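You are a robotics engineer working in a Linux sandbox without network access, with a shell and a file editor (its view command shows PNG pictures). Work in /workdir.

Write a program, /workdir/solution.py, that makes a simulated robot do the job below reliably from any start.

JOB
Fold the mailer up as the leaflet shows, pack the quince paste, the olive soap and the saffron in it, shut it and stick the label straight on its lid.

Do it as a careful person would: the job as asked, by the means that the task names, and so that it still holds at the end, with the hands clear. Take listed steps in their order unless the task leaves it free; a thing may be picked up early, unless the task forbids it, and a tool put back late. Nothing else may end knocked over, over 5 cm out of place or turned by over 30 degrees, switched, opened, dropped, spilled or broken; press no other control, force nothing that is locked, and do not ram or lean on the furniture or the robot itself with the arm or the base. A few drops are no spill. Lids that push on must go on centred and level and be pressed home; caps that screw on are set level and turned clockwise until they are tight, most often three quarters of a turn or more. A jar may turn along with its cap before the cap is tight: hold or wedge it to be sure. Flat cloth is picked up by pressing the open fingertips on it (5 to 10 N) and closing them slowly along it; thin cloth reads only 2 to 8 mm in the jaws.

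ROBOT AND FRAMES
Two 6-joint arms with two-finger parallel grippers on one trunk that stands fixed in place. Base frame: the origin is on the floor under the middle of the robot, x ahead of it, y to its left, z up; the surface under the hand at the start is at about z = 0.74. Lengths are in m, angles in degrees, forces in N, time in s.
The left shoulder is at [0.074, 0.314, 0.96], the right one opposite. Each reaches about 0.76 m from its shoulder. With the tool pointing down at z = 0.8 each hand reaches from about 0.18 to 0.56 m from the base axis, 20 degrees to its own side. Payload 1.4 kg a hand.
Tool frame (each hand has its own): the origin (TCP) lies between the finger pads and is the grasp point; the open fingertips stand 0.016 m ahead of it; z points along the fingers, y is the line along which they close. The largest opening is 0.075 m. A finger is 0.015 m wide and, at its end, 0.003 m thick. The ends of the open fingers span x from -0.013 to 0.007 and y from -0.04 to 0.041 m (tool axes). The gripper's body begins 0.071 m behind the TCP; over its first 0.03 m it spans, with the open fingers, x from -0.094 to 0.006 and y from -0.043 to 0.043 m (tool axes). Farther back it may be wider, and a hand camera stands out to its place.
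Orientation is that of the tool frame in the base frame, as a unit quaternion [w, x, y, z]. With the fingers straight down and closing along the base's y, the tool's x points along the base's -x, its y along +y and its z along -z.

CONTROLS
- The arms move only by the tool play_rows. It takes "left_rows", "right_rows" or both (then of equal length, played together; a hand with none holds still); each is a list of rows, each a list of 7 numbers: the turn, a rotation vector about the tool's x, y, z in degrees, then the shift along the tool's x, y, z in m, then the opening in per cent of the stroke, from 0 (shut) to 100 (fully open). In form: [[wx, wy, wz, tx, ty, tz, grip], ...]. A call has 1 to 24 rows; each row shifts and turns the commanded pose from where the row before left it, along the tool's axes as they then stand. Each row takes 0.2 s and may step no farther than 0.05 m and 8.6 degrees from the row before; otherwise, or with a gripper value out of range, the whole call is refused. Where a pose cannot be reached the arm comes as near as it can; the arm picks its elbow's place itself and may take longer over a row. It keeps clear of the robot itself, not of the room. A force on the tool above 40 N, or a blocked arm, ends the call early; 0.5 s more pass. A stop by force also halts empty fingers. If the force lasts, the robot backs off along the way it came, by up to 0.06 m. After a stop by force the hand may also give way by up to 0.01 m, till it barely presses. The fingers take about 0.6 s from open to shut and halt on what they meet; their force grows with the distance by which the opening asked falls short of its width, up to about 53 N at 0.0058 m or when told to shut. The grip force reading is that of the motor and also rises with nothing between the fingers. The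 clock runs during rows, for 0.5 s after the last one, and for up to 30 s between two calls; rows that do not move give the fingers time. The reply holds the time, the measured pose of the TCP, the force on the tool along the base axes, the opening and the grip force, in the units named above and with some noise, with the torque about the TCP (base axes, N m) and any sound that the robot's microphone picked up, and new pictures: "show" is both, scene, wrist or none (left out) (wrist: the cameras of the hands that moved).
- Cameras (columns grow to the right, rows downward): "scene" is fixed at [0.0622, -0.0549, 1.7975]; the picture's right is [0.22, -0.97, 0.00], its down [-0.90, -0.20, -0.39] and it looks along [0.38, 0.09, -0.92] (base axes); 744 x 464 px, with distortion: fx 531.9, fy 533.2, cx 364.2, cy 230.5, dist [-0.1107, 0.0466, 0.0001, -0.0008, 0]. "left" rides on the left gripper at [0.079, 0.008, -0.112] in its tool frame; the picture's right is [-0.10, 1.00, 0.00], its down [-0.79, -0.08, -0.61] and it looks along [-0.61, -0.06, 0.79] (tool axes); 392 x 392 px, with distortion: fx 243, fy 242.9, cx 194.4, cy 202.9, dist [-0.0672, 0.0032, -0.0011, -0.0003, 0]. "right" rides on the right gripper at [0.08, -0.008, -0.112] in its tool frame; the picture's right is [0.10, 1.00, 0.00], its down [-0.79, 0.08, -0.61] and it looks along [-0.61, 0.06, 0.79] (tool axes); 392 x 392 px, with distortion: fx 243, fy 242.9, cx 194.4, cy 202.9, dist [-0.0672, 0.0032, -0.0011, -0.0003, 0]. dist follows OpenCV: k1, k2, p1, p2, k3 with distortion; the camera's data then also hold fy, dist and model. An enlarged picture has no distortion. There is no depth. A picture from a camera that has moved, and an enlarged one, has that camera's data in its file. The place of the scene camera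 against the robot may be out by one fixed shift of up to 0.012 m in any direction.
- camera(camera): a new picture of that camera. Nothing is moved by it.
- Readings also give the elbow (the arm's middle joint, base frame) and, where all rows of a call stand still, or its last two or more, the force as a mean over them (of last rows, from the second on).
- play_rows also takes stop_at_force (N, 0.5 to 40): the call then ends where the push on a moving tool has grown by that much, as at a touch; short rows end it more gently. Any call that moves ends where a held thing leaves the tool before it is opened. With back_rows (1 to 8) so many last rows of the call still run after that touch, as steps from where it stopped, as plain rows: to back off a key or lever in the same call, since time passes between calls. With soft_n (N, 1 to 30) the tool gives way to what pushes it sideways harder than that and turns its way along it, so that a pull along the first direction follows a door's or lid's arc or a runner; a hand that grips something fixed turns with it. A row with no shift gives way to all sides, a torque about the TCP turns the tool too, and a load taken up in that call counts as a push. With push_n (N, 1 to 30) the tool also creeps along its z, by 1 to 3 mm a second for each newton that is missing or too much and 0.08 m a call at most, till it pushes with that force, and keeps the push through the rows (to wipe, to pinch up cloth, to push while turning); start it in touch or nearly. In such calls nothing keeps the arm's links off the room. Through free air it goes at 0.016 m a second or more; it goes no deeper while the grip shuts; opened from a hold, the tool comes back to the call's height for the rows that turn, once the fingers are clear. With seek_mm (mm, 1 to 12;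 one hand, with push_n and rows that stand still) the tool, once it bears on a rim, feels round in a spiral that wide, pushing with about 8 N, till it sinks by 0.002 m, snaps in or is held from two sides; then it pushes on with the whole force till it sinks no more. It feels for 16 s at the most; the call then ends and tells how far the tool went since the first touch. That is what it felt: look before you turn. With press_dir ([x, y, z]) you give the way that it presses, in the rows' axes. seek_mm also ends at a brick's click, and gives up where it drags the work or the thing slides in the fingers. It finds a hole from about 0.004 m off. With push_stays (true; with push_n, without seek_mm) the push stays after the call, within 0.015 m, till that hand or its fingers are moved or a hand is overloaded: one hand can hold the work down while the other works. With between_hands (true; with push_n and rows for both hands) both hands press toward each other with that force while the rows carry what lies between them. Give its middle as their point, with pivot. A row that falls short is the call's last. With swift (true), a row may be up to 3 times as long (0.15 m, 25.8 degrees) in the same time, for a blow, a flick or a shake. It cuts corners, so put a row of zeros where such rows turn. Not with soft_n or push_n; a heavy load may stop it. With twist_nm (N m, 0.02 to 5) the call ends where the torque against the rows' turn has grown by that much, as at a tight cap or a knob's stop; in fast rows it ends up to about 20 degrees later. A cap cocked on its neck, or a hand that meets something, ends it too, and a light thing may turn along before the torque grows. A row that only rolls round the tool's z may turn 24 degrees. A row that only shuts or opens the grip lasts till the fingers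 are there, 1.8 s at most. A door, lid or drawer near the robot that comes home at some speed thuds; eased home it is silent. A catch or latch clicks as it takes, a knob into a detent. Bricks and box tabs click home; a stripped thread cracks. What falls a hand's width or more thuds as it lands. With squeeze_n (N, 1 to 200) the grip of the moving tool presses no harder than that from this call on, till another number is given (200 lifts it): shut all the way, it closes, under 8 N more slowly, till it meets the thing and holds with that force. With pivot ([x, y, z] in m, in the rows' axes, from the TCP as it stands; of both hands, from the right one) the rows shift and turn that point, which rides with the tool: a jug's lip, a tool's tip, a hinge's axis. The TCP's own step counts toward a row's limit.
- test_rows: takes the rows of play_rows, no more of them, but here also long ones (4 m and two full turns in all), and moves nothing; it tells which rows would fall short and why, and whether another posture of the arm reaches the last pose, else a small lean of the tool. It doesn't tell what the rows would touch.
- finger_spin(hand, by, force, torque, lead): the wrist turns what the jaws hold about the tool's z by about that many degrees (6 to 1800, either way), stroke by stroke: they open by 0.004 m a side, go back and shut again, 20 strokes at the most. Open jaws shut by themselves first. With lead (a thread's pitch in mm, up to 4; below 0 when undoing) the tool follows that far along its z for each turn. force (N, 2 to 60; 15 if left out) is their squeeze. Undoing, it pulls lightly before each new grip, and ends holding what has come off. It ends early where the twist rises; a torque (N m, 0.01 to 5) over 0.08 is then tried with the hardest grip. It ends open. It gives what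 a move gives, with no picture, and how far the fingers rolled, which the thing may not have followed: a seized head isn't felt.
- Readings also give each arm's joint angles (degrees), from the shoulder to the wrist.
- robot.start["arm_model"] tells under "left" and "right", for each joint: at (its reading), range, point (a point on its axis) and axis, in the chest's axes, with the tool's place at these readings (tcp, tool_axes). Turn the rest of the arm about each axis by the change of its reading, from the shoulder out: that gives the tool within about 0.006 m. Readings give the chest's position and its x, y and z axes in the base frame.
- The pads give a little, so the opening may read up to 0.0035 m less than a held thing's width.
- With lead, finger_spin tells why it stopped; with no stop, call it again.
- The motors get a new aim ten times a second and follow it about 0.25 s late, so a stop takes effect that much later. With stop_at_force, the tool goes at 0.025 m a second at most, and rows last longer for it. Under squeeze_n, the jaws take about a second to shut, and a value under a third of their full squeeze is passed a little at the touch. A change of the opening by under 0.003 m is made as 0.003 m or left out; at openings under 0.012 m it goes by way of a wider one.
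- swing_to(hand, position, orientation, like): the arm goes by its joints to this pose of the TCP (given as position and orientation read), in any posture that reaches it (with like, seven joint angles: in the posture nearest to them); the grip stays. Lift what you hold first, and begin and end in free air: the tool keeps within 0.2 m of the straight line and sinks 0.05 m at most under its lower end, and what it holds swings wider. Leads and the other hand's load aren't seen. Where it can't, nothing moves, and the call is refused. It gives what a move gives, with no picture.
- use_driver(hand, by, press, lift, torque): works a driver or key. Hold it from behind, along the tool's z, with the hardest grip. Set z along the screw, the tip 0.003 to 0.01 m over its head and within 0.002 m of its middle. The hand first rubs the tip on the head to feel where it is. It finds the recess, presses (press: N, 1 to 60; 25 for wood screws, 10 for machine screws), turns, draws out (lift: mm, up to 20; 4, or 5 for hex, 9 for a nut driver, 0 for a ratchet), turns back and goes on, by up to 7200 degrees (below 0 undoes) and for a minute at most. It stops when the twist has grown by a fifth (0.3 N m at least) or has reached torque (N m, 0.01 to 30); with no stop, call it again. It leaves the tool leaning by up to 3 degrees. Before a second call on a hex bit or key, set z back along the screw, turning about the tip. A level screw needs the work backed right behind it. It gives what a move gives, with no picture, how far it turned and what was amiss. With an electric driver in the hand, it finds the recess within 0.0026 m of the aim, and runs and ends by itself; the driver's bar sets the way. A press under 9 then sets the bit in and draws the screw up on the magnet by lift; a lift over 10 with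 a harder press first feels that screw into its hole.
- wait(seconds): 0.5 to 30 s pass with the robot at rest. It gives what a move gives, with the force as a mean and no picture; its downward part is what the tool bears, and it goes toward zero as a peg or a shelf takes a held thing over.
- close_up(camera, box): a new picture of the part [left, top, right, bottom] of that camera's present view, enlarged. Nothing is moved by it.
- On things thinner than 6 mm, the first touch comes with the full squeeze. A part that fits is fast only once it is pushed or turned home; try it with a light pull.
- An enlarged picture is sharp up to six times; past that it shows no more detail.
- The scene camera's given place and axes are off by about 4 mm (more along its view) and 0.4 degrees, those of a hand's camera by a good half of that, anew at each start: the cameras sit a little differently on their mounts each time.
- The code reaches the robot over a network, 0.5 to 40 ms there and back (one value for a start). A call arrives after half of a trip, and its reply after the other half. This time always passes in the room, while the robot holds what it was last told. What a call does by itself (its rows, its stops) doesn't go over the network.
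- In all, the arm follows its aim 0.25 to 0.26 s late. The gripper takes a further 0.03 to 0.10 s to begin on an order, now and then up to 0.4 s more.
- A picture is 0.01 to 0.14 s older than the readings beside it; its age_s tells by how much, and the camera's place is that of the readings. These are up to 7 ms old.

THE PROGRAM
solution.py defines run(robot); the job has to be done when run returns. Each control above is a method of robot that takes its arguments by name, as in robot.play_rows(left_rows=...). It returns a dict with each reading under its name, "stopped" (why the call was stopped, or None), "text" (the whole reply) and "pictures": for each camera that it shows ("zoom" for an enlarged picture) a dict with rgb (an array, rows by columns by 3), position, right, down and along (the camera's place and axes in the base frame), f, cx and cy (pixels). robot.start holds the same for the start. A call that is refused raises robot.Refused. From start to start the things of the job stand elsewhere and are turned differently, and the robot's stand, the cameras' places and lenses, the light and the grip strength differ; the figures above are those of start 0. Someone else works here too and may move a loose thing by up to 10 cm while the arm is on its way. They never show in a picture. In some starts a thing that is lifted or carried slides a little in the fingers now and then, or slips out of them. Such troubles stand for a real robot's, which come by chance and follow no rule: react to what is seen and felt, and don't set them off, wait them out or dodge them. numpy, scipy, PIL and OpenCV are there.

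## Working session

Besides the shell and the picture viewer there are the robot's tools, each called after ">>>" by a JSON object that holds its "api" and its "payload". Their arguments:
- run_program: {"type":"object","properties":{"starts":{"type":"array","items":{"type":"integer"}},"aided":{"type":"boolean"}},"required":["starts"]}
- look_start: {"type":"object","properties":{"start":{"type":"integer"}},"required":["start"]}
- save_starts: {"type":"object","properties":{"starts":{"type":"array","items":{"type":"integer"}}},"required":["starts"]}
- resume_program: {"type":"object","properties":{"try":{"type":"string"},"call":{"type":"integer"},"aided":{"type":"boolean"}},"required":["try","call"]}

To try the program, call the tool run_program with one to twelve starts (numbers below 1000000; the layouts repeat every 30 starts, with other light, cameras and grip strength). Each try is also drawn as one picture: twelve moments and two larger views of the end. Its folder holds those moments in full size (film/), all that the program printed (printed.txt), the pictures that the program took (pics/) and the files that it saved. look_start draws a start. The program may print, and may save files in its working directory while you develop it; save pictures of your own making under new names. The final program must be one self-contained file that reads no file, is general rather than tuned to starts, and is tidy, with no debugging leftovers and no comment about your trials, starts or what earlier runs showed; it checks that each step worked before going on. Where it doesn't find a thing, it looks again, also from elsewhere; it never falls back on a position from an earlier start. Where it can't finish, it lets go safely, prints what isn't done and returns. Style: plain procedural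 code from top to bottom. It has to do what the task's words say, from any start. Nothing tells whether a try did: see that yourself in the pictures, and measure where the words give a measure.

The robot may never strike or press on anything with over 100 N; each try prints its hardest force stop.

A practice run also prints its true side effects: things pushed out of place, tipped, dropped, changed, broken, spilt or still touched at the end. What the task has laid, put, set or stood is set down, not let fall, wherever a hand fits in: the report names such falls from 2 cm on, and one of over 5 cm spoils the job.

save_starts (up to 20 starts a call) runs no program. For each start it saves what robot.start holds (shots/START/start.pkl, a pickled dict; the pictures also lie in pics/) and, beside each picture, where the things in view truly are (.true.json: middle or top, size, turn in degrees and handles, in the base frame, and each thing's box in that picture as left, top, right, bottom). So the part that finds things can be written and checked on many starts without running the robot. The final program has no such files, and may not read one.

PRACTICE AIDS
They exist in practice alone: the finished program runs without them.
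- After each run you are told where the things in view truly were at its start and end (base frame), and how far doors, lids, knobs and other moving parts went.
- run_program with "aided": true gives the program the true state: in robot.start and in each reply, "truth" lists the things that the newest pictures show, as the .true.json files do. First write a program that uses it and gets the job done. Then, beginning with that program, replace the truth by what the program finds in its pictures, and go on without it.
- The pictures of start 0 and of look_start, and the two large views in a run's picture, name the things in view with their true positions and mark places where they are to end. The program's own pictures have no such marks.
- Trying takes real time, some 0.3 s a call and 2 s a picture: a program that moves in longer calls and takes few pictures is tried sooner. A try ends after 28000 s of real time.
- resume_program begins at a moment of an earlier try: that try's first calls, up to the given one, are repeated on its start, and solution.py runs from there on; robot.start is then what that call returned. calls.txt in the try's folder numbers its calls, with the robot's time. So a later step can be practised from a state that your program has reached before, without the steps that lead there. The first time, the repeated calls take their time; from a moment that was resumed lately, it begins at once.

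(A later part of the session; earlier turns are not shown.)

>>> {"api": "run_program", "payload": {"starts": [30,31,34,35,38,39,42,43,44,46,47,48], "aided": true}}

```text
start 30: the program ran to its end; ended at 1028 s after 999 calls; force stops 0; side effects: none; picture: runs/097_start30/film.png
truly, at the start (base frame, m): mailer middle [0.369, 0.075, 0.741], turned -60.0 degrees; quince paste middle [0.47, 0.502, 0.749], turned 112.0 degrees; mailer inside top [0.372, 0.077, 0.743], turned -60.0 degrees; olive soap middle [0.623, 0.391, 0.749], turned -141.0 degrees; saffron middle [0.456, -0.208, 0.748], turned 3.0 degrees; label middle [0.535, -0.246, 0.815], turned -104.0 degrees; mailer left outer wall middle [0.306, 0.184, 0.741], turned to -0.0 degrees (shut 90.0, open 0.0); mailer left wall top middle [0.288, 0.215, 0.741], turned to 0.0 degrees (shut 90.0, open 0.0); mailer left inner wall middle [0.271, 0.246, 0.741], turned to 0.0 degrees (shut 90.0, open 0.0); mailer left front ear middle [0.238, 0.131, 0.741], turned to -0.0 degrees (shut 90.0, open 0.0); mailer left back ear middle [0.386, 0.216, 0.741], turned to 0.0 degrees (shut 90.0, open 0.0); mailer front wall middle [0.294, 0.032, 0.741], turned to 0.0 degrees (shut 90.0, open 0.0); mailer back wall middle [0.444, 0.118, 0.741], turned to -0.0 degrees (shut 90.0, open 0.0); mailer left lid wing middle [0.465, 0.252, 0.741], turned to 0.0 degrees (shut 90.0, open 0.0); mailer lid middle [0.518, 0.16, 0.741], turned to -0.0 degrees (shut 90.0, open 0.0); mailer right front ear middle [0.351, -0.066, 0.741], turned to -0.0 degrees (shut 90.0, open 0.0)
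truly, at the end (base frame, m): label middle [0.535, -0.246, 0.815], turned -104.0 degrees; mailer left wall top middle [0.395, 0.183, 0.807], turned to 81.3 degrees (shut 90.0, open 0.0); mailer left outer wall middle [0.395, 0.186, 0.774], turned to 89.6 degrees (shut 90.0, open 0.0); mailer left inner wall middle [0.395, 0.179, 0.776], turned to 98.0 degrees (shut 90.0, open 0.0)
truly, parts that move: mailer left outer wall turns from 90 (shut) to 0 (open) degrees: -0 at the start, -0 to 90.4 on the way, 89.6 at the end; mailer left wall top turns from 90 (shut) to 0 (open) degrees: 0 at the start, 0 to 99.1 on the way, 81.3 at the end; mailer left inner wall turns from 90 (shut) to 0 (open) degrees: 0 at the start, 0 to 110.2 on the way, 98 at the end; mailer left front ear turns from 90 (shut) to 0 (open) degrees: -0 at the start, -58.2 to 145.2 on the way, 89.5 at the end; mailer left back ear turns from 90 (shut) to 0 (open) degrees: 0 at the start, -62.1 to 158.8 on the way, 89.5 at the end; mailer front wall turns from 90 (shut) to 0 (open) degrees: 0 at the start, 0 to 155.3 on the way, 89.2 at the end; mailer back wall turns from 90 (shut) to 0 (open) degrees: -0 at the start, -0.7 to 156.3 on the way, 91.2 at the end; mailer left lid wing turns from 90 (shut) to 0 (open) degrees: 0 at the start, -1.3 to 172 on the way, 99.4 at the end

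start 31: the program ran to its end; ended at 1086 s after 1024 calls; force stops 0; side effects: none; picture: runs/097_start31/film.png
truly, at the start (base frame, m): mailer middle [0.395, 0.126, 0.741], turned -77.0 degrees; quince paste middle [0.307, 0.435, 0.749], turned 76.0 degrees; mailer inside top [0.399, 0.127, 0.743], turned -77.0 degrees; olive soap middle [0.461, 0.445, 0.749], turned 165.0 degrees; saffron middle [0.417, -0.29, 0.748], turned 39.0 degrees; label middle [0.525, -0.192, 0.815], turned -91.0 degrees; mailer left front ear middle [0.286, 0.217, 0.741], turned to -0.0 degrees (shut 90.0, open 0.0); mailer left wall top middle [0.358, 0.283, 0.741], turned to 0.0 degrees (shut 90.0, open 0.0); mailer left inner wall middle [0.349, 0.318, 0.741], turned to 0.0 degrees (shut 90.0, open 0.0); mailer left outer wall middle [0.366, 0.249, 0.741], turned to -0.0 degrees (shut 90.0, open 0.0); mailer right front ear middle [0.339, -0.004, 0.741], turned to -0.0 degrees (shut 90.0, open 0.0); mailer front wall middle [0.311, 0.106, 0.741], turned to 0.0 degrees (shut 90.0, open 0.0); mailer left back ear middle [0.452, 0.256, 0.741], turned to 0.0 degrees (shut 90.0, open 0.0); mailer right outer wall middle [0.424, 0.003, 0.741], turned to -0.0 degrees (shut 90.0, open 0.0); mailer right wall top middle [0.433, -0.031, 0.741], turned to 0.0 degrees (shut 90.0, open 0.0); mailer right inner wall middle [0.441, -0.066, 0.741], turned to 0.0 degrees (shut 90.0, open 0.0)
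truly, at the end (base frame, m): mailer middle [0.416, 0.116, 0.741], turned -88.0 degrees; label middle [0.424, 0.095, 0.806], turned -89.0 degrees; mailer left wall top middle [0.413, 0.206, 0.807], turned to 80.6 degrees (shut 90.0, open 0.0); mailer left front ear middle [0.382, 0.205, 0.773], turned to 89.5 degrees (shut 90.0, open 0.0); mailer left outer wall middle [0.413, 0.209, 0.774], turned to 89.6 degrees (shut 90.0, open 0.0); mailer left inner wall middle [0.413, 0.202, 0.776], turned to 98.7 degrees (shut 90.0, open 0.0); mailer left lid wing middle [0.415, 0.194, 0.781], turned to 99.2 degrees (shut 90.0, open 0.0)
truly, parts that move: mailer left front ear turns from 90 (shut) to 0 (open) degrees: -0 at the start, -65.1 to 144.3 on the way, 89.5 at the end; mailer left wall top turns from 90 (shut) to 0 (open) degrees: 0 at the start, 0 to 99 on the way, 80.6 at the end; mailer left inner wall turns from 90 (shut) to 0 (open) degrees: 0 at the start, 0 to 110.9 on the way, 98.7 at the end; mailer left outer wall turns from 90 (shut) to 0 (open) degrees: -0 at the start, -0 to 90.4 on the way, 89.6 at the end; mailer right front ear turns from 90 (shut) to 0 (open) degrees: -0 at the start, -65.1 to 143.5 on the way, 89.5 at the end; mailer front wall turns from 90 (shut) to 0 (open) degrees: 0 at the start, 0 to 157.6 on the way, 89.3 at the end; mailer left back ear turns from 90 (shut) to 0 (open) degrees: 0 at the start, -71.5 to 165 on the way, 89.5 at the end; mailer right outer wall turns from 90 (shut) to 0 (open) degrees: -0 at the start, -0 to 90.4 on the way, 89.6 at the end

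start 34: the program ran to its end; ended at 1180 s after 1130 calls; force stops 0; side effects: none; picture: runs/097_start34/film.png
truly, at the start (base frame, m): mailer middle [0.353, 0.155, 0.741], turned -87.0 degrees; quince paste middle [0.457, 0.592, 0.749], turned 134.0 degrees; mailer inside top [0.357, 0.155, 0.743], turned -87.0 degrees; olive soap middle [0.686, 0.49, 0.749], turned -177.0 degrees; saffron middle [0.422, -0.214, 0.748], turned -7.0 degrees; label middle [0.507, -0.228, 0.815], turned -84.0 degrees; mailer right front ear middle [0.275, 0.036, 0.741], turned to -0.0 degrees (shut 90.0, open 0.0); mailer right inner wall middle [0.365, -0.042, 0.741], turned to 0.0 degrees (shut 90.0, open 0.0); mailer right wall top middle [0.362, -0.007, 0.741], turned to 0.0 degrees (shut 90.0, open 0.0); mailer right outer wall middle [0.36, 0.029, 0.741], turned to -0.0 degrees (shut 90.0, open 0.0); mailer front wall middle [0.267, 0.15, 0.741], turned to -0.0 degrees (shut 90.0, open 0.0); mailer right back ear middle [0.445, 0.047, 0.741], turned to 0.0 degrees (shut 90.0, open 0.0); mailer back wall middle [0.439, 0.16, 0.741], turned to -0.0 degrees (shut 90.0, open 0.0); mailer right lid wing middle [0.53, 0.06, 0.741], turned to 0.0 degrees (shut 90.0, open 0.0); mailer left inner wall middle [0.341, 0.352, 0.741], turned to 0.0 degrees (shut 90.0, open 0.0); mailer left front ear middle [0.261, 0.264, 0.741], turned to -0.0 degrees (shut 90.0, open 0.0)
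truly, at the end (base frame, m): mailer middle [0.401, 0.101, 0.741], turned -99.0 degrees; quince paste middle [0.399, 0.095, 0.752], turned 171.0 degrees; mailer inside top [0.404, 0.101, 0.743], turned -99.0 degrees; olive soap middle [0.411, 0.148, 0.752], turned 166.0 degrees; saffron middle [0.407, 0.05, 0.751], turned -9.0 degrees; label middle [0.507, -0.228, 0.815], turned -84.0 degrees; mailer left wall top middle [0.414, 0.19, 0.807], turned to 80.1 degrees (shut 90.0, open 0.0); mailer left lid wing middle [0.436, 0.175, 0.856], turned to 99.4 degrees (shut 90.0, open 0.0); mailer left outer wall middle [0.415, 0.194, 0.774], turned to 89.7 degrees (shut 90.0, open 0.0); mailer left inner wall middle [0.413, 0.187, 0.776], turned to 99.2 degrees (shut 90.0, open 0.0); mailer tuck flap middle [0.431, 0.097, 0.937], turned to 16.3 degrees (shut 90.0, open 0.0)
truly, parts that move: mailer right front ear turns from 90 (shut) to 0 (open) degrees: -0 at the start, -29.2 to 141.7 on the way, 89.5 at the end; mailer right inner wall turns from 90 (shut) to 0 (open) degrees: 0 at the start, 0 to 106.4 on the way, 98.6 at the end; mailer right wall top turns from 90 (shut) to 0 (open) degrees: 0 at the start, 0 to 90.3 on the way, 80.7 at the end; mailer right outer wall turns from 90 (shut) to 0 (open) degrees: -0 at the start, -0 to 90.4 on the way, 89.6 at the end; mailer front wall turns from 90 (shut) to 0 (open) degrees: -0 at the start, -0 to 147.5 on the way, 90 at the end; mailer right back ear turns from 90 (shut) to 0 (open) degrees: 0 at the start, -37.1 to 143.5 on the way, 89.5 at the end; mailer back wall turns from 90 (shut) to 0 (open) degrees: -0 at the start, -0 to 149.3 on the way, 90.7 at the end; mailer right lid wing turns from 90 (shut) to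 0 (open) degrees: 0 at the start, -0.5 to 23.9 on the way, 10.1 at the end

start 35: the program ran to its end; ended at 1045 s after 996 calls; force stops 0; side effects: none; picture: runs/097_start35/film.png
truly, at the start (base frame, m): mailer middle [0.451, 0.13, 0.741], turned -75.0 degrees; quince paste middle [0.45, 0.397, 0.749], turned -35.0 degrees; mailer inside top [0.454, 0.131, 0.743], turned -75.0 degrees; olive soap middle [0.307, 0.335, 0.749], turned 73.0 degrees; saffron middle [0.47, -0.226, 0.748], turned 127.0 degrees; label middle [0.622, -0.203, 0.815], turned -125.0 degrees; mailer left front ear middle [0.339, 0.218, 0.741], turned to -0.0 degrees (shut 90.0, open 0.0); mailer left outer wall middle [0.418, 0.252, 0.741], turned to -0.0 degrees (shut 90.0, open 0.0); mailer left wall top middle [0.409, 0.287, 0.741], turned to 0.0 degrees (shut 90.0, open 0.0); mailer left inner wall middle [0.4, 0.321, 0.741], turned to 0.0 degrees (shut 90.0, open 0.0); mailer front wall middle [0.367, 0.108, 0.741], turned to 0.0 degrees (shut 90.0, open 0.0); mailer left back ear middle [0.503, 0.262, 0.741], turned to 0.0 degrees (shut 90.0, open 0.0); mailer back wall middle [0.534, 0.153, 0.741], turned to -0.0 degrees (shut 90.0, open 0.0); mailer left lid wing middle [0.589, 0.277, 0.741], turned to 0.0 degrees (shut 90.0, open 0.0); mailer right front ear middle [0.398, -0.001, 0.741], turned to -0.0 degrees (shut 90.0, open 0.0); mailer right outer wall middle [0.483, 0.009, 0.741], turned to -0.0 degrees (shut 90.0, open 0.0)
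truly, at the end (base frame, m): mailer middle [0.404, 0.105, 0.741], turned -88.0 degrees; label middle [0.407, 0.085, 0.806], turned -88.0 degrees; mailer left wall top middle [0.401, 0.195, 0.807], turned to 82.4 degrees (shut 90.0, open 0.0); mailer left front ear middle [0.371, 0.194, 0.773], turned to 89.5 degrees (shut 90.0, open 0.0); mailer left outer wall middle [0.401, 0.198, 0.774], turned to 89.6 degrees (shut 90.0, open 0.0); mailer left inner wall middle [0.401, 0.191, 0.775], turned to 97.0 degrees (shut 90.0, open 0.0); mailer left lid wing middle [0.403, 0.184, 0.781], turned to 98.2 degrees (shut 90.0, open 0.0)
truly, parts that move: mailer left front ear turns from 90 (shut) to 0 (open) degrees: -0 at the start, -69.6 to 143.3 on the way, 89.5 at the end; mailer left outer wall turns from 90 (shut) to 0 (open) degrees: -0 at the start, -0 to 90.4 on the way, 89.6 at the end; mailer left wall top turns from 90 (shut) to 0 (open) degrees: 0 at the start, 0 to 98.8 on the way, 82.4 at the end; mailer left inner wall turns from 90 (shut) to 0 (open) degrees: 0 at the start, 0 to 111.4 on the way, 97 at the end; mailer front wall turns from 90 (shut) to 0 (open) degrees: 0 at the start, 0 to 158.6 on the way, 89.3 at the end; mailer left back ear turns from 90 (shut) to 0 (open) degrees: 0 at the start, -70.4 to 155.9 on the way, 89.5 at the end; mailer back wall turns from 90 (shut) to 0 (open) degrees: -0 at the start, -0 to 158.8 on the way, 91 at the end; mailer left lid wing turns from 90 (shut) to 0 (open) degrees: 0 at the start, 0 to 172 on the way, 98.2 at the end

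start 38: the program ran to its end; ended at 954 s after 933 calls; force stops 1, the hardest at 40 N; side effects: none; picture: runs/097_start38/film.png
truly, at the start (base frame, m): mailer middle [0.426, 0.04, 0.741], turned -146.0 degrees; quince paste middle [0.486, 0.388, 0.749], turned -111.0 degrees; mailer inside top [0.428, 0.036, 0.743], turned -146.0 degrees; olive soap middle [0.394, 0.235, 0.749], turned -50.0 degrees; saffron middle [0.458, -0.374, 0.748], turned 71.0 degrees; label middle [0.528, -0.358, 0.815], turned -87.0 degrees; mailer right back ear middle [0.378, -0.094, 0.741], turned to 0.0 degrees (shut 90.0, open 0.0); mailer right wall top middle [0.291, -0.05, 0.741], turned to 0.0 degrees (shut 90.0, open 0.0); mailer right inner wall middle [0.262, -0.07, 0.741], turned to 0.0 degrees (shut 90.0, open 0.0); mailer right outer wall middle [0.321, -0.03, 0.741], turned to -0.0 degrees (shut 90.0, open 0.0); mailer right lid wing middle [0.433, -0.162, 0.741], turned to 0.0 degrees (shut 90.0, open 0.0); mailer front wall middle [0.378, 0.111, 0.741], turned to 0.0 degrees (shut 90.0, open 0.0); mailer right front ear middle [0.284, 0.047, 0.741], turned to -0.0 degrees (shut 90.0, open 0.0); mailer back wall middle [0.474, -0.032, 0.741], turned to -0.0 degrees (shut 90.0, open 0.0); mailer lid middle [0.521, -0.103, 0.741], turned to -0.0 degrees (shut 90.0, open 0.0); mailer left front ear middle [0.473, 0.174, 0.741], turned to -0.0 degrees (shut 90.0, open 0.0)
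truly, at the end (base frame, m): mailer middle [0.421, 0.11, 0.741], turned -86.0 degrees; quince paste middle [0.475, 0.497, 0.749], turned -125.0 degrees; mailer inside top [0.425, 0.111, 0.743], turned -86.0 degrees; olive soap middle [0.378, 0.498, 0.749], turned 31.0 degrees; saffron middle [0.458, -0.374, 0.748], turned 71.0 degrees; label middle [0.528, -0.358, 0.815], turned -87.0 degrees; mailer left wall top middle [0.415, 0.2, 0.807], turned to 90.3 degrees (shut 90.0, open 0.0); mailer left lid wing middle [0.479, 0.221, 0.858], turned to 0.3 degrees (shut 90.0, open 0.0); mailer left outer wall middle [0.415, 0.204, 0.774], turned to 89.6 degrees (shut 90.0, open 0.0); mailer left inner wall middle [0.415, 0.196, 0.775], turned to 89.0 degrees (shut 90.0, open 0.0); label feeder middle [0.568, -0.355, 0.777], turned -87.0 degrees
truly, parts that move: mailer right back ear turns from 90 (shut) to 0 (open) degrees: 0 at the start, -70.5 to 153.6 on the way, 89.5 at the end; mailer right wall top turns from 90 (shut) to 0 (open) degrees: 0 at the start, 0 to 99.3 on the way, 80.5 at the end; mailer right inner wall turns from 90 (shut) to 0 (open) degrees: 0 at the start, 0 to 99 on the way, 98.8 at the end; mailer right outer wall turns from 90 (shut) to 0 (open) degrees: -0 at the start, -0 to 90.4 on the way, 89.6 at the end; mailer right lid wing turns from 90 (shut) to 0 (open) degrees: 0 at the start, -1.5 to 0.7 on the way, -1.2 at the end; mailer front wall turns from 90 (shut) to 0 (open) degrees: 0 at the start, 0 to 146.6 on the way, 89.8 at the end; mailer right front ear turns from 90 (shut) to 0 (open) degrees: -0 at the start, -27.6 to 142.2 on the way, 89.5 at the end; mailer back wall turns from 90 (shut) to 0 (open) degrees: -0 at the start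, -0 to 158.8 on the way, 89.8 at the end

start 39: the program ran to its end; ended at 1212 s after 1170 calls; force stops 0; side effects: none; picture: runs/097_start39/film.png
truly, at the start (base frame, m): mailer middle [0.316, 0.094, 0.741], turned -98.0 degrees; quince paste middle [0.295, 0.392, 0.749], turned 115.0 degrees; mailer inside top [0.32, 0.093, 0.743], turned -98.0 degrees; olive soap middle [0.528, 0.373, 0.749], turned -94.0 degrees; saffron middle [0.366, -0.193, 0.748], turned 154.0 degrees; label middle [0.496, -0.203, 0.815], turned -109.0 degrees; mailer right wall top middle [0.295, -0.067, 0.741], turned to 0.0 degrees (shut 90.0, open 0.0); mailer right inner wall middle [0.29, -0.102, 0.741], turned to 0.0 degrees (shut 90.0, open 0.0); mailer right outer wall middle [0.3, -0.031, 0.741], turned to -0.0 degrees (shut 90.0, open 0.0); mailer left inner wall middle [0.342, 0.289, 0.741], turned to 0.0 degrees (shut 90.0, open 0.0); mailer left wall top middle [0.338, 0.254, 0.741], turned to 0.0 degrees (shut 90.0, open 0.0); mailer right front ear middle [0.217, -0.008, 0.741], turned to -0.0 degrees (shut 90.0, open 0.0); mailer left outer wall middle [0.333, 0.219, 0.741], turned to -0.0 degrees (shut 90.0, open 0.0); mailer right back ear middle [0.386, -0.03, 0.741], turned to 0.0 degrees (shut 90.0, open 0.0); mailer left back ear middle [0.416, 0.195, 0.741], turned to 0.0 degrees (shut 90.0, open 0.0); mailer left front ear middle [0.247, 0.218, 0.741], turned to -0.0 degrees (shut 90.0, open 0.0)
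truly, at the end (base frame, m): mailer middle [0.409, 0.114, 0.741], turned -98.0 degrees; quince paste middle [0.409, 0.108, 0.752], turned -9.0 degrees; mailer inside top [0.413, 0.113, 0.743], turned -98.0 degrees; olive soap middle [0.425, 0.158, 0.752], turned 164.0 degrees; saffron middle [0.408, 0.065, 0.761], turned 168.0 degrees; label middle [0.496, -0.203, 0.815], turned -109.0 degrees; mailer left wall top middle [0.422, 0.203, 0.807], turned to 80.7 degrees (shut 90.0, open 0.0); mailer left lid wing middle [0.444, 0.188, 0.856], turned to 99.3 degrees (shut 90.0, open 0.0); mailer left outer wall middle [0.422, 0.207, 0.774], turned to 89.6 degrees (shut 90.0, open 0.0); mailer left inner wall middle [0.421, 0.2, 0.776], turned to 98.6 degrees (shut 90.0, open 0.0); mailer tuck flap middle [0.44, 0.11, 0.937], turned to 16.7 degrees (shut 90.0, open 0.0)
truly, parts that move: mailer right wall top turns from 90 (shut) to 0 (open) degrees: 0 at the start, 0 to 85.3 on the way, 78.6 at the end; mailer right inner wall turns from 90 (shut) to 0 (open) degrees: 0 at the start, 0 to 111.7 on the way, 100.6 at the end; mailer right outer wall turns from 90 (shut) to 0 (open) degrees: -0 at the start, -0 to 90.4 on the way, 89.7 at the end; mailer left inner wall turns from 90 (shut) to 0 (open) degrees: 0 at the start, 0 to 108.5 on the way, 98.6 at the end; mailer left wall top turns from 90 (shut) to 0 (open) degrees: 0 at the start, 0 to 99.1 on the way, 80.7 at the end; mailer right front ear turns from 90 (shut) to 0 (open) degrees: -0 at the start, -29 to 141.5 on the way, 89.5 at the end; mailer left outer wall turns from 90 (shut) to 0 (open) degrees: -0 at the start, -0 to 90.4 on the way, 89.6 at the end; mailer right back ear turns from 90 (shut)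 to 0 (open) degrees: 0 at the start, -33.2 to 141.7 on the way, 89.5 at the end

start 42: the program ran to its end; ended at 1046 s after 990 calls; force stops 0; side effects: none; picture: runs/097_start42/film.png
truly, at the start (base frame, m): mailer middle [0.473, 0.106, 0.741], turned -109.0 degrees; quince paste middle [0.401, 0.334, 0.749], turned 9.0 degrees; mailer inside top [0.476, 0.104, 0.743], turned -109.0 degrees; olive soap middle [0.694, 0.336, 0.749], turned 132.0 degrees; saffron middle [0.429, -0.282, 0.748], turned -123.0 degrees; label middle [0.624, -0.209, 0.815], turned -103.0 degrees; mailer right inner wall middle [0.41, -0.081, 0.741], turned to 0.0 degrees (shut 90.0, open 0.0); mailer right wall top middle [0.421, -0.048, 0.741], turned to 0.0 degrees (shut 90.0, open 0.0); mailer right front ear middle [0.356, 0.025, 0.741], turned to -0.0 degrees (shut 90.0, open 0.0); mailer right outer wall middle [0.433, -0.014, 0.741], turned to -0.0 degrees (shut 90.0, open 0.0); mailer right back ear middle [0.517, -0.029, 0.741], turned to 0.0 degrees (shut 90.0, open 0.0); mailer front wall middle [0.391, 0.133, 0.741], turned to 0.0 degrees (shut 90.0, open 0.0); mailer right lid wing middle [0.602, -0.049, 0.741], turned to 0.0 degrees (shut 90.0, open 0.0); mailer back wall middle [0.555, 0.078, 0.741], turned to -0.0 degrees (shut 90.0, open 0.0); mailer left front ear middle [0.428, 0.241, 0.741], turned to -0.0 degrees (shut 90.0, open 0.0); mailer lid middle [0.635, 0.051, 0.741], turned to -0.0 degrees (shut 90.0, open 0.0)
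truly, at the end (base frame, m): mailer middle [0.4, 0.104, 0.741], turned -89.0 degrees; label middle [0.404, 0.083, 0.806], turned -88.0 degrees; mailer left wall top middle [0.398, 0.194, 0.807], turned to 80.5 degrees (shut 90.0, open 0.0); mailer left front ear middle [0.368, 0.194, 0.773], turned to 89.5 degrees (shut 90.0, open 0.0); mailer left outer wall middle [0.398, 0.198, 0.774], turned to 89.6 degrees (shut 90.0, open 0.0); mailer left inner wall middle [0.398, 0.19, 0.776], turned to 98.8 degrees (shut 90.0, open 0.0); mailer left lid wing middle [0.4, 0.182, 0.781], turned to 99.5 degrees (shut 90.0, open 0.0)
truly, parts that move: mailer right inner wall turns from 90 (shut) to 0 (open) degrees: 0 at the start, 0 to 106.7 on the way, 98.3 at the end; mailer right wall top turns from 90 (shut) to 0 (open) degrees: 0 at the start, 0 to 98.5 on the way, 80.9 at the end; mailer right front ear turns from 90 (shut) to 0 (open) degrees: -0 at the start, -69.7 to 140.9 on the way, 89.5 at the end; mailer right outer wall turns from 90 (shut) to 0 (open) degrees: -0 at the start, -0 to 90.4 on the way, 89.6 at the end; mailer right back ear turns from 90 (shut) to 0 (open) degrees: 0 at the start, -73.3 to 142 on the way, 89.5 at the end; mailer front wall turns from 90 (shut) to 0 (open) degrees: 0 at the start, 0 to 158.7 on the way, 89.3 at the end; mailer right lid wing turns from 90 (shut) to 0 (open) degrees: 0 at the start, 0 to 172 on the way, 97.3 at the end; mailer back wall turns from 90 (shut) to 0 (open) degrees: -0 at the start, -0.1 to 159.7 on the way, 91 at the end

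start 43: the program ran to its end; ended at 1077 s after 1012 calls; force stops 0; side effects: none; picture: runs/097_start43/film.png
truly, at the start (base frame, m): mailer middle [0.45, 0.16, 0.741], turned -136.0 degrees; quince paste middle [0.417, 0.514, 0.749], turned -128.0 degrees; mailer inside top [0.452, 0.157, 0.743], turned -136.0 degrees; olive soap middle [0.412, 0.386, 0.749], turned 118.0 degrees; saffron middle [0.285, -0.298, 0.748], turned -97.0 degrees; label middle [0.572, -0.291, 0.815], turned -78.0 degrees; mailer front wall middle [0.389, 0.222, 0.741], turned to 0.0 degrees (shut 90.0, open 0.0); mailer right front ear middle [0.309, 0.141, 0.741], turned to -0.0 degrees (shut 90.0, open 0.0); mailer left front ear middle [0.471, 0.3, 0.741], turned to -0.0 degrees (shut 90.0, open 0.0); mailer right outer wall middle [0.359, 0.072, 0.741], turned to -0.0 degrees (shut 90.0, open 0.0); mailer right wall top middle [0.334, 0.047, 0.741], turned to 0.0 degrees (shut 90.0, open 0.0); mailer right inner wall middle [0.309, 0.022, 0.741], turned to 0.0 degrees (shut 90.0, open 0.0); mailer left outer wall middle [0.54, 0.248, 0.741], turned to -0.0 degrees (shut 90.0, open 0.0); mailer back wall middle [0.51, 0.098, 0.741], turned to -0.0 degrees (shut 90.0, open 0.0); mailer right back ear middle [0.428, 0.019, 0.741], turned to 0.0 degrees (shut 90.0, open 0.0); mailer left wall top middle [0.565, 0.273, 0.741], turned to 0.0 degrees (shut 90.0, open 0.0)
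truly, at the end (base frame, m): mailer middle [0.425, 0.1, 0.741], turned -90.0 degrees; label middle [0.431, 0.08, 0.806], turned -90.0 degrees; mailer left wall top middle [0.425, 0.19, 0.807], turned to 80.1 degrees (shut 90.0, open 0.0); mailer left front ear middle [0.395, 0.19, 0.773], turned to 89.5 degrees (shut 90.0, open 0.0); mailer left outer wall middle [0.425, 0.194, 0.774], turned to 89.7 degrees (shut 90.0, open 0.0); mailer left inner wall middle [0.425, 0.187, 0.776], turned to 99.2 degrees (shut 90.0, open 0.0); mailer left lid wing middle [0.427, 0.178, 0.781], turned to 99.4 degrees (shut 90.0, open 0.0)
truly, parts that move: mailer front wall turns from 90 (shut) to 0 (open) degrees: 0 at the start, 0 to 157 on the way, 89.3 at the end; mailer right front ear turns from 90 (shut) to 0 (open) degrees: -0 at the start, -63.6 to 142.5 on the way, 89.5 at the end; mailer left front ear turns from 90 (shut) to 0 (open) degrees: -0 at the start, -63.6 to 143.7 on the way, 89.5 at the end; mailer right outer wall turns from 90 (shut) to 0 (open) degrees: -0 at the start, -0 to 90.4 on the way, 89.6 at the end; mailer right wall top turns from 90 (shut) to 0 (open) degrees: 0 at the start, 0 to 98.8 on the way, 80.5 at the end; mailer right inner wall turns from 90 (shut) to 0 (open) degrees: 0 at the start, 0 to 109.4 on the way, 98.8 at the end; mailer left outer wall turns from 90 (shut) to 0 (open) degrees: -0 at the start, -0 to 90.4 on the way, 89.7 at the end; mailer back wall turns from 90 (shut) to 0 (open) degrees: -0 at the start, -0 to 158.8 on the way, 91 at the end

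start 44: the program ran to its end; ended at 1137 s after 1086 calls; force stops 0; side effects: none; picture: runs/097_start44/film.png
truly, at the start (base frame, m): mailer middle [0.509, 0.035, 0.741], turned -157.0 degrees; quince paste middle [0.426, 0.251, 0.749], turned -124.0 degrees; mailer inside top [0.51, 0.032, 0.743], turned -157.0 degrees; olive soap middle [0.579, 0.296, 0.749], turned -40.0 degrees; saffron middle [0.334, -0.195, 0.748], turned 109.0 degrees; label middle [0.419, -0.346, 0.815], turned -72.0 degrees; mailer right inner wall middle [0.327, -0.041, 0.741], turned to 0.0 degrees (shut 90.0, open 0.0); mailer right wall top middle [0.359, -0.028, 0.741], turned to 0.0 degrees (shut 90.0, open 0.0); mailer right back ear middle [0.437, -0.087, 0.741], turned to 0.0 degrees (shut 90.0, open 0.0); mailer right outer wall middle [0.392, -0.014, 0.741], turned to -0.0 degrees (shut 90.0, open 0.0); mailer right lid wing middle [0.478, -0.164, 0.741], turned to 0.0 degrees (shut 90.0, open 0.0); label feeder middle [0.458, -0.333, 0.777], turned -72.0 degrees; mailer right front ear middle [0.371, 0.069, 0.741], turned to -0.0 degrees (shut 90.0, open 0.0); mailer back wall middle [0.542, -0.045, 0.741], turned to -0.0 degrees (shut 90.0, open 0.0); mailer lid middle [0.575, -0.123, 0.741], turned to -0.0 degrees (shut 90.0, open 0.0); mailer front wall middle [0.475, 0.115, 0.741], turned to 0.0 degrees (shut 90.0, open 0.0)
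truly, at the end (base frame, m): mailer middle [0.399, 0.095, 0.741], turned -89.0 degrees; label middle [0.404, 0.073, 0.806], turned -89.0 degrees; label feeder middle [0.458, -0.333, 0.777], turned -72.0 degrees; mailer left wall top middle [0.398, 0.185, 0.807], turned to 80.7 degrees (shut 90.0, open 0.0); mailer left outer wall middle [0.398, 0.188, 0.774], turned to 89.6 degrees (shut 90.0, open 0.0); mailer left inner wall middle [0.398, 0.181, 0.776], turned to 98.6 degrees (shut 90.0, open 0.0); mailer left lid wing middle [0.399, 0.173, 0.781], turned to 99.5 degrees (shut 90.0, open 0.0)
truly, parts that move: mailer right inner wall turns from 90 (shut) to 0 (open) degrees: 0 at the start, 0 to 99.2 on the way, 98.8 at the end; mailer right wall top turns from 90 (shut) to 0 (open) degrees: 0 at the start, 0 to 99 on the way, 80.5 at the end; mailer right back ear turns from 90 (shut) to 0 (open) degrees: 0 at the start, -70.4 to 151.3 on the way, 89.5 at the end; mailer right outer wall turns from 90 (shut) to 0 (open) degrees: -0 at the start, -0 to 90.4 on the way, 89.6 at the end; mailer right lid wing turns from 90 (shut) to 0 (open) degrees: 0 at the start, -1.5 to 172 on the way, 99.3 at the end; mailer right front ear turns from 90 (shut) to 0 (open) degrees: -0 at the start, -33.6 to 141.4 on the way, 89.5 at the end; mailer back wall turns from 90 (shut) to 0 (open) degrees: -0 at the start, -0 to 158.8 on the way, 91 at the end; mailer lid turns from 90 (shut) to 0 (open) degrees: -0 at the start, -30.3 to 91.5 on the way, 91.5 at the end

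start 46: the program ran to its end; ended at 705 s after 693 calls; force stops 0; side effects: none; picture: runs/097_start46/film.png
truly, at the start (base frame, m): mailer middle [0.424, 0.078, 0.741], turned -98.0 degrees; quince paste middle [0.352, 0.529, 0.749], turned -54.0 degrees; mailer inside top [0.428, 0.077, 0.743], turned -98.0 degrees; olive soap middle [0.505, 0.405, 0.749], turned -149.0 degrees; saffron middle [0.607, -0.169, 0.748], turned -33.0 degrees; label middle [0.413, -0.236, 0.815], turned -74.0 degrees; label feeder middle [0.452, -0.224, 0.777], turned -74.0 degrees; mailer right inner wall middle [0.398, -0.118, 0.741], turned to 0.0 degrees (shut 90.0, open 0.0); mailer right wall top middle [0.403, -0.083, 0.741], turned to 0.0 degrees (shut 90.0, open 0.0); mailer left inner wall middle [0.45, 0.273, 0.741], turned to 0.0 degrees (shut 90.0, open 0.0); mailer right outer wall middle [0.407, -0.047, 0.741], turned to -0.0 degrees (shut 90.0, open 0.0); mailer right front ear middle [0.325, -0.024, 0.741], turned to -0.0 degrees (shut 90.0, open 0.0); mailer left wall top middle [0.445, 0.238, 0.741], turned to 0.0 degrees (shut 90.0, open 0.0); mailer left front ear middle [0.355, 0.202, 0.741], turned to -0.0 degrees (shut 90.0, open 0.0)
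truly, at the end (base frame, m): mailer middle [0.387, 0.095, 0.741], turned -93.0 degrees; quince paste middle [0.352, 0.529, 0.749], turned -54.0 degrees; mailer inside top [0.391, 0.094, 0.743], turned -93.0 degrees; olive soap middle [0.468, 0.413, 0.749], turned -123.0 degrees; saffron middle [0.607, -0.169, 0.748], turned -33.0 degrees; label middle [0.413, -0.236, 0.815], turned -74.0 degrees; mailer right lid wing middle [0.447, -0.015, 0.858], turned to 0.6 degrees (shut 90.0, open 0.0); mailer right wall top middle [0.382, 0.004, 0.807], turned to 81.9 degrees (shut 90.0, open 0.0); label feeder middle [0.452, -0.224, 0.777], turned -74.0 degrees; mailer right outer wall middle [0.382, 0.001, 0.774], turned to 89.6 degrees (shut 90.0, open 0.0); mailer right inner wall middle [0.382, 0.008, 0.776], turned to 97.4 degrees (shut 90.0, open 0.0); mailer tuck flap middle [0.463, 0.091, 0.938], turned to 14.6 degrees (shut 90.0, open 0.0); mailer lid middle [0.453, 0.091, 0.858], turned to -11.8 degrees (shut 90.0, open 0.0); mailer left lid wing middle [0.459, 0.197, 0.858], turned to -1.1 degrees (shut 90.0, open 0.0); mailer front wall middle [0.333, 0.097, 0.774], turned to 90.6 degrees (shut 90.0, open 0.0); mailer left outer wall middle [0.392, 0.188, 0.774], turned to 89.6 degrees (shut 90.0, open 0.0)
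truly, parts that move: mailer right inner wall turns from 90 (shut) to 0 (open) degrees: 0 at the start, 0 to 107.3 on the way, 97.4 at the end; mailer right wall top turns from 90 (shut) to 0 (open) degrees: 0 at the start, 0 to 94.6 on the way, 81.9 at the end; mailer left inner wall turns from 90 (shut) to 0 (open) degrees: 0 at the start, 0 to 106.3 on the way, 98.1 at the end; mailer right outer wall turns from 90 (shut) to 0 (open) degrees: -0 at the start, -0 to 90.4 on the way, 89.6 at the end; mailer right front ear turns from 90 (shut) to 0 (open) degrees: -0 at the start, -30 to 141.2 on the way, 89.5 at the end; mailer left wall top turns from 90 (shut) to 0 (open) degrees: 0 at the start, 0 to 98.7 on the way, 81.2 at the end; mailer left front ear turns from 90 (shut) to 0 (open) degrees: -0 at the start, -30 to 143.2 on the way, 89.5 at the end; mailer left outer wall turns from 90 (shut) to 0 (open) degrees: -0 at the start, -0.6 to 90.4 on the way, 89.6 at the end

start 47: the program ran to its end; ended at 1095 s after 1054 calls; force stops 0; side effects: none; picture: runs/097_start47/film.png
truly, at the start (base frame, m): mailer middle [0.448, 0.041, 0.741], turned -90.0 degrees; quince paste middle [0.472, 0.465, 0.749], turned 80.0 degrees; mailer inside top [0.452, 0.041, 0.743], turned -90.0 degrees; olive soap middle [0.565, 0.322, 0.749], turned -5.0 degrees; saffron middle [0.635, -0.158, 0.748], turned 13.0 degrees; label middle [0.539, -0.303, 0.815], turned -65.0 degrees; mailer right front ear middle [0.363, -0.072, 0.741], turned to -0.0 degrees (shut 90.0, open 0.0); mailer right wall top middle [0.448, -0.121, 0.741], turned to 0.0 degrees (shut 90.0, open 0.0); mailer right inner wall middle [0.447, -0.156, 0.741], turned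 to 0.0 degrees (shut 90.0, open 0.0); mailer right outer wall middle [0.448, -0.085, 0.741], turned to -0.0 degrees (shut 90.0, open 0.0); mailer left front ear middle [0.364, 0.155, 0.741], turned to -0.0 degrees (shut 90.0, open 0.0); mailer front wall middle [0.362, 0.042, 0.741], turned to 0.0 degrees (shut 90.0, open 0.0); mailer left wall top middle [0.449, 0.203, 0.741], turned to 0.0 degrees (shut 90.0, open 0.0); mailer left inner wall middle [0.449, 0.238, 0.741], turned to 0.0 degrees (shut 90.0, open 0.0); mailer left outer wall middle [0.449, 0.167, 0.741], turned to -0.0 degrees (shut 90.0, open 0.0); mailer right back ear middle [0.533, -0.073, 0.741], turned to 0.0 degrees (shut 90.0, open 0.0)
truly, at the end (base frame, m): mailer middle [0.427, 0.119, 0.741], turned -88.0 degrees; label middle [0.432, 0.098, 0.806], turned -88.0 degrees; mailer left wall top middle [0.423, 0.21, 0.807], turned to 80.4 degrees (shut 90.0, open 0.0); mailer left front ear middle [0.393, 0.208, 0.773], turned to 89.5 degrees (shut 90.0, open 0.0); mailer left outer wall middle [0.423, 0.213, 0.774], turned to 89.6 degrees (shut 90.0, open 0.0); mailer left inner wall middle [0.424, 0.206, 0.776], turned to 98.8 degrees (shut 90.0, open 0.0); mailer left lid wing middle [0.425, 0.198, 0.781], turned to 99.3 degrees (shut 90.0, open 0.0); label feeder middle [0.576, -0.285, 0.777], turned -65.0 degrees
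truly, parts that move: mailer right front ear turns from 90 (shut) to 0 (open) degrees: -0 at the start, -34.3 to 143.6 on the way, 89.5 at the end; mailer right wall top turns from 90 (shut) to 0 (open) degrees: 0 at the start, 0 to 99.3 on the way, 80.6 at the end; mailer right inner wall turns from 90 (shut) to 0 (open) degrees: 0 at the start, 0 to 108 on the way, 98.7 at the end; mailer right outer wall turns from 90 (shut) to 0 (open) degrees: -0 at the start, -0 to 90.4 on the way, 89.6 at the end; mailer left front ear turns from 90 (shut) to 0 (open) degrees: -0 at the start, -34.3 to 144.7 on the way, 89.5 at the end; mailer front wall turns from 90 (shut) to 0 (open) degrees: 0 at the start, 0 to 148.8 on the way, 89.3 at the end; mailer left wall top turns from 90 (shut) to 0 (open) degrees: 0 at the start, 0 to 98.8 on the way, 80.4 at the end; mailer left inner wall turns from 90 (shut) to 0 (open) degrees: 0 at the start, 0 to 99.6 on the way, 98.8 at the end

start 48: the program ran to its end; ended at 1053 s after 1019 calls; force stops 0; side effects: none; picture: runs/097_start48/film.png
truly, at the start (base frame, m): mailer middle [0.389, 0.11, 0.741], turned -113.0 degrees; quince paste middle [0.389, 0.381, 0.749], turned 5.0 degrees; mailer inside top [0.392, 0.108, 0.743], turned -113.0 degrees; olive soap middle [0.585, 0.374, 0.749], turned -111.0 degrees; saffron middle [0.277, -0.175, 0.748], turned -94.0 degrees; label middle [0.488, -0.302, 0.815], turned -61.0 degrees; mailer right inner wall middle [0.313, -0.072, 0.741], turned to 0.0 degrees (shut 90.0, open 0.0); mailer right wall top middle [0.327, -0.04, 0.741], turned to 0.0 degrees (shut 90.0, open 0.0); mailer right front ear middle [0.267, 0.037, 0.741], turned to -0.0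 degrees (shut 90.0, open 0.0); mailer right outer wall middle [0.341, -0.007, 0.741], turned to -0.0 degrees (shut 90.0, open 0.0); mailer front wall middle [0.309, 0.143, 0.741], turned to 0.0 degrees (shut 90.0, open 0.0); mailer right back ear middle [0.424, -0.028, 0.741], turned to 0.0 degrees (shut 90.0, open 0.0); mailer left front ear middle [0.354, 0.247, 0.741], turned to -0.0 degrees (shut 90.0, open 0.0); mailer left outer wall middle [0.437, 0.226, 0.741], turned to -0.0 degrees (shut 90.0, open 0.0); mailer left wall top middle [0.451, 0.259, 0.741], turned to 0.0 degrees (shut 90.0, open 0.0); mailer back wall middle [0.469, 0.077, 0.741], turned to -0.0 degrees (shut 90.0, open 0.0)
truly, at the end (base frame, m): mailer middle [0.415, 0.102, 0.741], turned -88.0 degrees; label middle [0.421, 0.081, 0.806], turned -88.0 degrees; mailer left wall top middle [0.412, 0.192, 0.807], turned to 80.5 degrees (shut 90.0, open 0.0); mailer left front ear middle [0.382, 0.191, 0.773], turned to 89.5 degrees (shut 90.0, open 0.0); mailer left outer wall middle [0.412, 0.196, 0.774], turned to 89.6 degrees (shut 90.0, open 0.0); mailer left inner wall middle [0.412, 0.189, 0.776], turned to 98.8 degrees (shut 90.0, open 0.0); mailer left lid wing middle [0.414, 0.18, 0.781], turned to 99.5 degrees (shut 90.0, open 0.0); label feeder middle [0.524, -0.282, 0.777], turned -61.0 degrees
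truly, parts that move: mailer right inner wall turns from 90 (shut) to 0 (open) degrees: 0 at the start, 0 to 98.8 on the way, 98.6 at the end; mailer right wall top turns from 90 (shut) to 0 (open) degrees: 0 at the start, 0 to 99.1 on the way, 80.7 at the end; mailer right front ear turns from 90 (shut) to 0 (open) degrees: -0 at the start, -71.5 to 141.2 on the way, 89.5 at the end; mailer right outer wall turns from 90 (shut) to 0 (open) degrees: -0 at the start, -0 to 90.4 on the way, 89.6 at the end; mailer front wall turns from 90 (shut) to 0 (open) degrees: 0 at the start, 0 to 159.2 on the way, 89.3 at the end; mailer right back ear turns from 90 (shut) to 0 (open) degrees: 0 at the start, -68.6 to 149.2 on the way, 89.5 at the end; mailer left front ear turns from 90 (shut) to 0 (open) degrees: -0 at the start, -71.5 to 144.9 on the way, 89.5 at the end; mailer left outer wall turns from 90 (shut) to 0 (open) degrees: -0 at the start, -0 to 90.4 on the way, 89.6 at the end
```

```bash
cd /workdir; for k in 30 31 34 35 38 39 42 43 44 46 47 48; do echo "--- $k"; grep -E "FAIL|TROUBLE|^label|!!|Error|\?\?" runs/097_start$k/log.txt | grep -v "heard.*click" | cut -c1-200 | head -9; done
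```

```text
--- 30
.take_label() @927-929 TROUBLE the right hand can't reach M(406,102,-89.4) t0 mine[-0.4,-0.3,0.4] ba91 fr89 LBE90 LFE90 LI98 LO90 LT81 LW99 li91 RBE90 RFE90 RI99 RO90 RT81 RW99 tu88
FAIL the right hand can't reach ['stick_label:1937', 'take_label:1892', 'fly:470', 'by_joints:375'] @929
.take_label() @952-954 TROUBLE the right hand can't reach M(406,102,-89.4) t0 mine[-0.3,-0.3,0.2] ba91 fr89 LBE90 LFE90 LI98 LO90 LT81 LW99 li91 RBE90 RFE90 RI99 RO90 RT81 RW99 tu88
FAIL the right hand can't reach ['stick_label:1937', 'take_label:1892', 'fly:470', 'by_joints:375'] @954
.take_label() @977-979 TROUBLE the right hand can't reach M(406,102,-89.4) t0 mine[-0.6,-0.6,0.4] ba91 fr89 LBE90 LFE90 LI98 LO90 LT81 LW99 li91 RBE90 RFE90 RI99 RO90 RT81 RW99 tu88
FAIL the right hand can't reach ['stick_label:1937', 'take_label:1892', 'fly:470', 'by_joints:375'] @979
TROUBLE gave up []
--- 31
label [18.7,1.2,-0.5] [20.6,-6.5,0.6] true [20.0,-1.7,1.0] [0.81, 0.858] 36
label at [21.5,6.6,-0.5] true [21.3,7.3,-1.0]
--- 34
FAIL the right wing doesn't stay folded ['fold_wings:1781', 'fold:1424'] @904
FAIL the right wing doesn't stay folded ['fold_wings:1781', 'fold:1424'] @1006
FAIL the right wing doesn't stay folded ['fold_wings:1781', 'fold:1424'] @1108
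TROUBLE gave up []
--- 35
  !! 897 bend_tuck:1798 stopped in row 24 (right hand): the arm was blocked; the commanded pose is now the measured one  
label [18.6,3.3,0.1] [21.9,1.6,-0.1] true [21.1,3.3,0.0] [0.812, 0.86] 36
label at [20.4,3.0,0.7] true [20.1,2.3,0.0]
--- 38
  !! 631 latch_side:1701 stopped in row 2 (right hand): the force on the tool passed its limit at 40 N (the readings are from after the stop); the commanded pose is now the measured one  
.latch_side(left) @606-631 TROUBLE stopped in row 2 (right hand): the force on the tool passed its limit at 40 N (the readings are from after the stop); the commanded pose is now the measured one M(41
FAIL stopped in row 2 (right hand): the force on the tool passed its limit at 40 N (the readings are from after the stop); the commanded pose is now the measured one ['fold_left_side:1730', 'fold_side
.latch_side(left) @692-771 TROUBLE the left side's tabs don't click M(421,106,-86.4) t0 mine[-3.1,-1.5,0.2] ba90 fr90 LBE90 LFE90 LI87 LO90 LT92 li-14 RBE90 RFE90 RI99 RO90 RT80 tu19
FAIL the left side's tabs don't click ['fold_left_side:1730', 'fold_side:1719', 'latch_side:1705'] @771
.latch_side(left) @832-911 TROUBLE the left side's tabs don't click M(420,108,-86.4) t0 mine[-2.3,-2.0,0.5] ba90 fr90 LBE90 LFE90 LI89 LO90 LT90 li-12 RBE90 RFE90 RI99 RO90 RT80 tu19
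FAIL the left side's tabs don't click ['fold_left_side:1730', 'fold_side:1719', 'latch_side:1705'] @911
TROUBLE gave up []
--- 39
FAIL the right wing doesn't stay folded ['fold_wings:1781', 'fold:1424'] @944
FAIL the right wing doesn't stay folded ['fold_wings:1781', 'fold:1424'] @1046
FAIL the right wing doesn't stay folded ['fold_wings:1781', 'fold:1424'] @1148
TROUBLE gave up []
--- 42
label [17.0,3.4,-0.5] [20.2,-2.5,-1.0] true [21.0,-0.7,0.0] [0.812, 0.86] 36
label at [19.7,3.9,0.8] true [21.1,3.6,1.0]
--- 43
label [18.2,3.5,-0.2] [17.5,0.4,-0.5] true [17.0,1.0,1.0] [0.807, 0.853] 34
label at [19.2,6.4,0.4] true [20.0,6.0,-0.0]
--- 44
label [18.9,3.6,-0.1] [15.9,4.4,1.0] true [16.1,4.7,1.0] [0.809, 0.857] 36
label at [22.4,6.0,-0.1] true [22.1,4.6,-0.0]
--- 46
FAIL the blank can't be brought to the work place ['lay_out:1351'] @126
ValueError: The truth value of an array with more than one element is ambiguous. Use a.any() or a.all()
--- 47
..pick(quince paste,left,0,28) @694-704 TROUBLE stopped in row 6 (left hand): the held thing left the tool; the commanded pose is now the measured one M(392,92,-93.3) t0 mine[1.1,-2.6,0.5] ba89 fr91 L
label [19.4,1.4,0.4] [18.4,-1.1,0.4] true [18.1,1.4,-0.0] [0.812, 0.86] 36
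label at [21.9,3.4,0.7] true [21.2,4.3,-0.0]
--- 48
label [18.9,3.2,-0.1] [18.4,3.2,-0.1] true [18.1,4.7,1.0] [0.809, 0.858] 36
label at [20.6,5.8,-0.1] true [21.2,5.3,0.0]
```

```bash
cd /workdir; grep -v "^\.*find\|^\.*sight" runs/097_start46/log.txt | cut -c1-190 | sed -n '1,22p'; tail -22 runs/097_start46/log.txt | cut -c1-200
```

```text
== 0 survey @0 0s real 0s cpu 0s
== 1 clear_table @36 42s real 56s cpu 3s
.pick(olive soap,left,0,20,0) @47-57 56s True (499,404,-148.5) in box[-335.1,34.7,-51.0] z0.861 t0
== 2 lay_out @75 64s real 106s cpu 4s
.drag((320,100,-49.5)) @78-88 84s M(339,116,-67.5) t0 mine[67.4,60.1,-30.0] 
.drag((320,80,-19.4)) @90-100 102s M(321,99,-35.5) t0 mine[5.0,26.2,-31.9] 
.drag((320,100,0.0)) @102-112 118s M(311,105,-9.5) t0 mine[12.1,-3.3,-26.8] 
.drag((320,100,0.0)) @114-124 134s M(315,101,-2.5) t0 mine[-2.8,5.0,-7.5] 
FAIL the blank can't be brought to the work place ['lay_out:1351'] @126
PRINT Trouble: the blank can't be brought to the work place.
.withdraw() @127-141 146s M(315,101,-2.5) t0 mine[1.6,2.2,-0.3] 
.drag((410,100,0.0)) @144-154 164s M(400,101,-1.5) t0 mine[-83.3,-0.8,-1.3] 
== 3 lift_flaps @188 202s real 302s cpu 12s
.break_crease(front,-0.045,0.0643) @188-206 223s M(400,100,-1.5) t0 mine[0.2,1.4,-0.3] fr24
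.see @211 lrs [0.2,1.4,-0.3]->[-1.0,0.3,0.3] m0.01 *fr21/24
.break_crease(tuck,0.0,0.0589) @211-229 248s M(400,102,-1.5) t0 mine[-0.9,-1.7,0.3] fr24 tu25
.see @234 lrs [-0.9,-1.7,0.3]->[-0.4,0.4,0.2] m0.01 *tu23/25
== 4 fold_back_wall @234 251s real 379s cpu 21s
.raise_back() @234-252 279s M(401,99,-0.5) t0 mine[-1.4,3.4,-0.8] ba41 fr24 tu16
.crease_back() @252-281 312s M(401,93,-1.5) t0 mine[-1.7,9.4,0.2] ba93 fr24 LBE-38 li-13 RBE-38 tu14
.see @286 lrs [-1.7,9.4,0.2]->[0.4,1.1,-0.7] m0.03 *ba99/93 *li-24/-13 *tu21/14 *LBE-34/-38 *RBE-51/-38
== 5 fold_front_wall @286 315s real 497s cpu 27s
  File "solution.py", line 1995, in attempt
    step()
    ~~~~^^
  File "solution.py", line 2128, in traced
    try: step()
         ~~~~^^
  File "solution.py", line 1748, in pack_cartons
    pack(name, xs)
    ~~~~^^^^^^^^^^
  File "solution.py", line 2083, in wrapper
    r = f(*a, **kw)
  File "solution.py", line 1290, in pack
    if pick(name, *grip) and stow(name, *grip, xs) and inside(name):
       ~~~~^^^^^^^^^^^^^
  File "solution.py", line 2083, in wrapper
    r = f(*a, **kw)
  File "solution.py", line 1181, in pick
    if size == SIZES[name] and np.all(np.less(apart(C, seen), (0.015, 12))):
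       ^^^^^^^^^^^^^^^^^^^
ValueError: The truth value of an array with more than one element is ambiguous. Use a.any() or a.all()

== end @693 705s real 1468s cpu 75s M(383,93,-92.5) t0 mine[0.1,-1.2,-0.5] ba89 fr91 LBE90 LFE90 LI98 LO90 LT81 li-12 RBE90 RFE90 RI97 RO90 RT82 tu15
```

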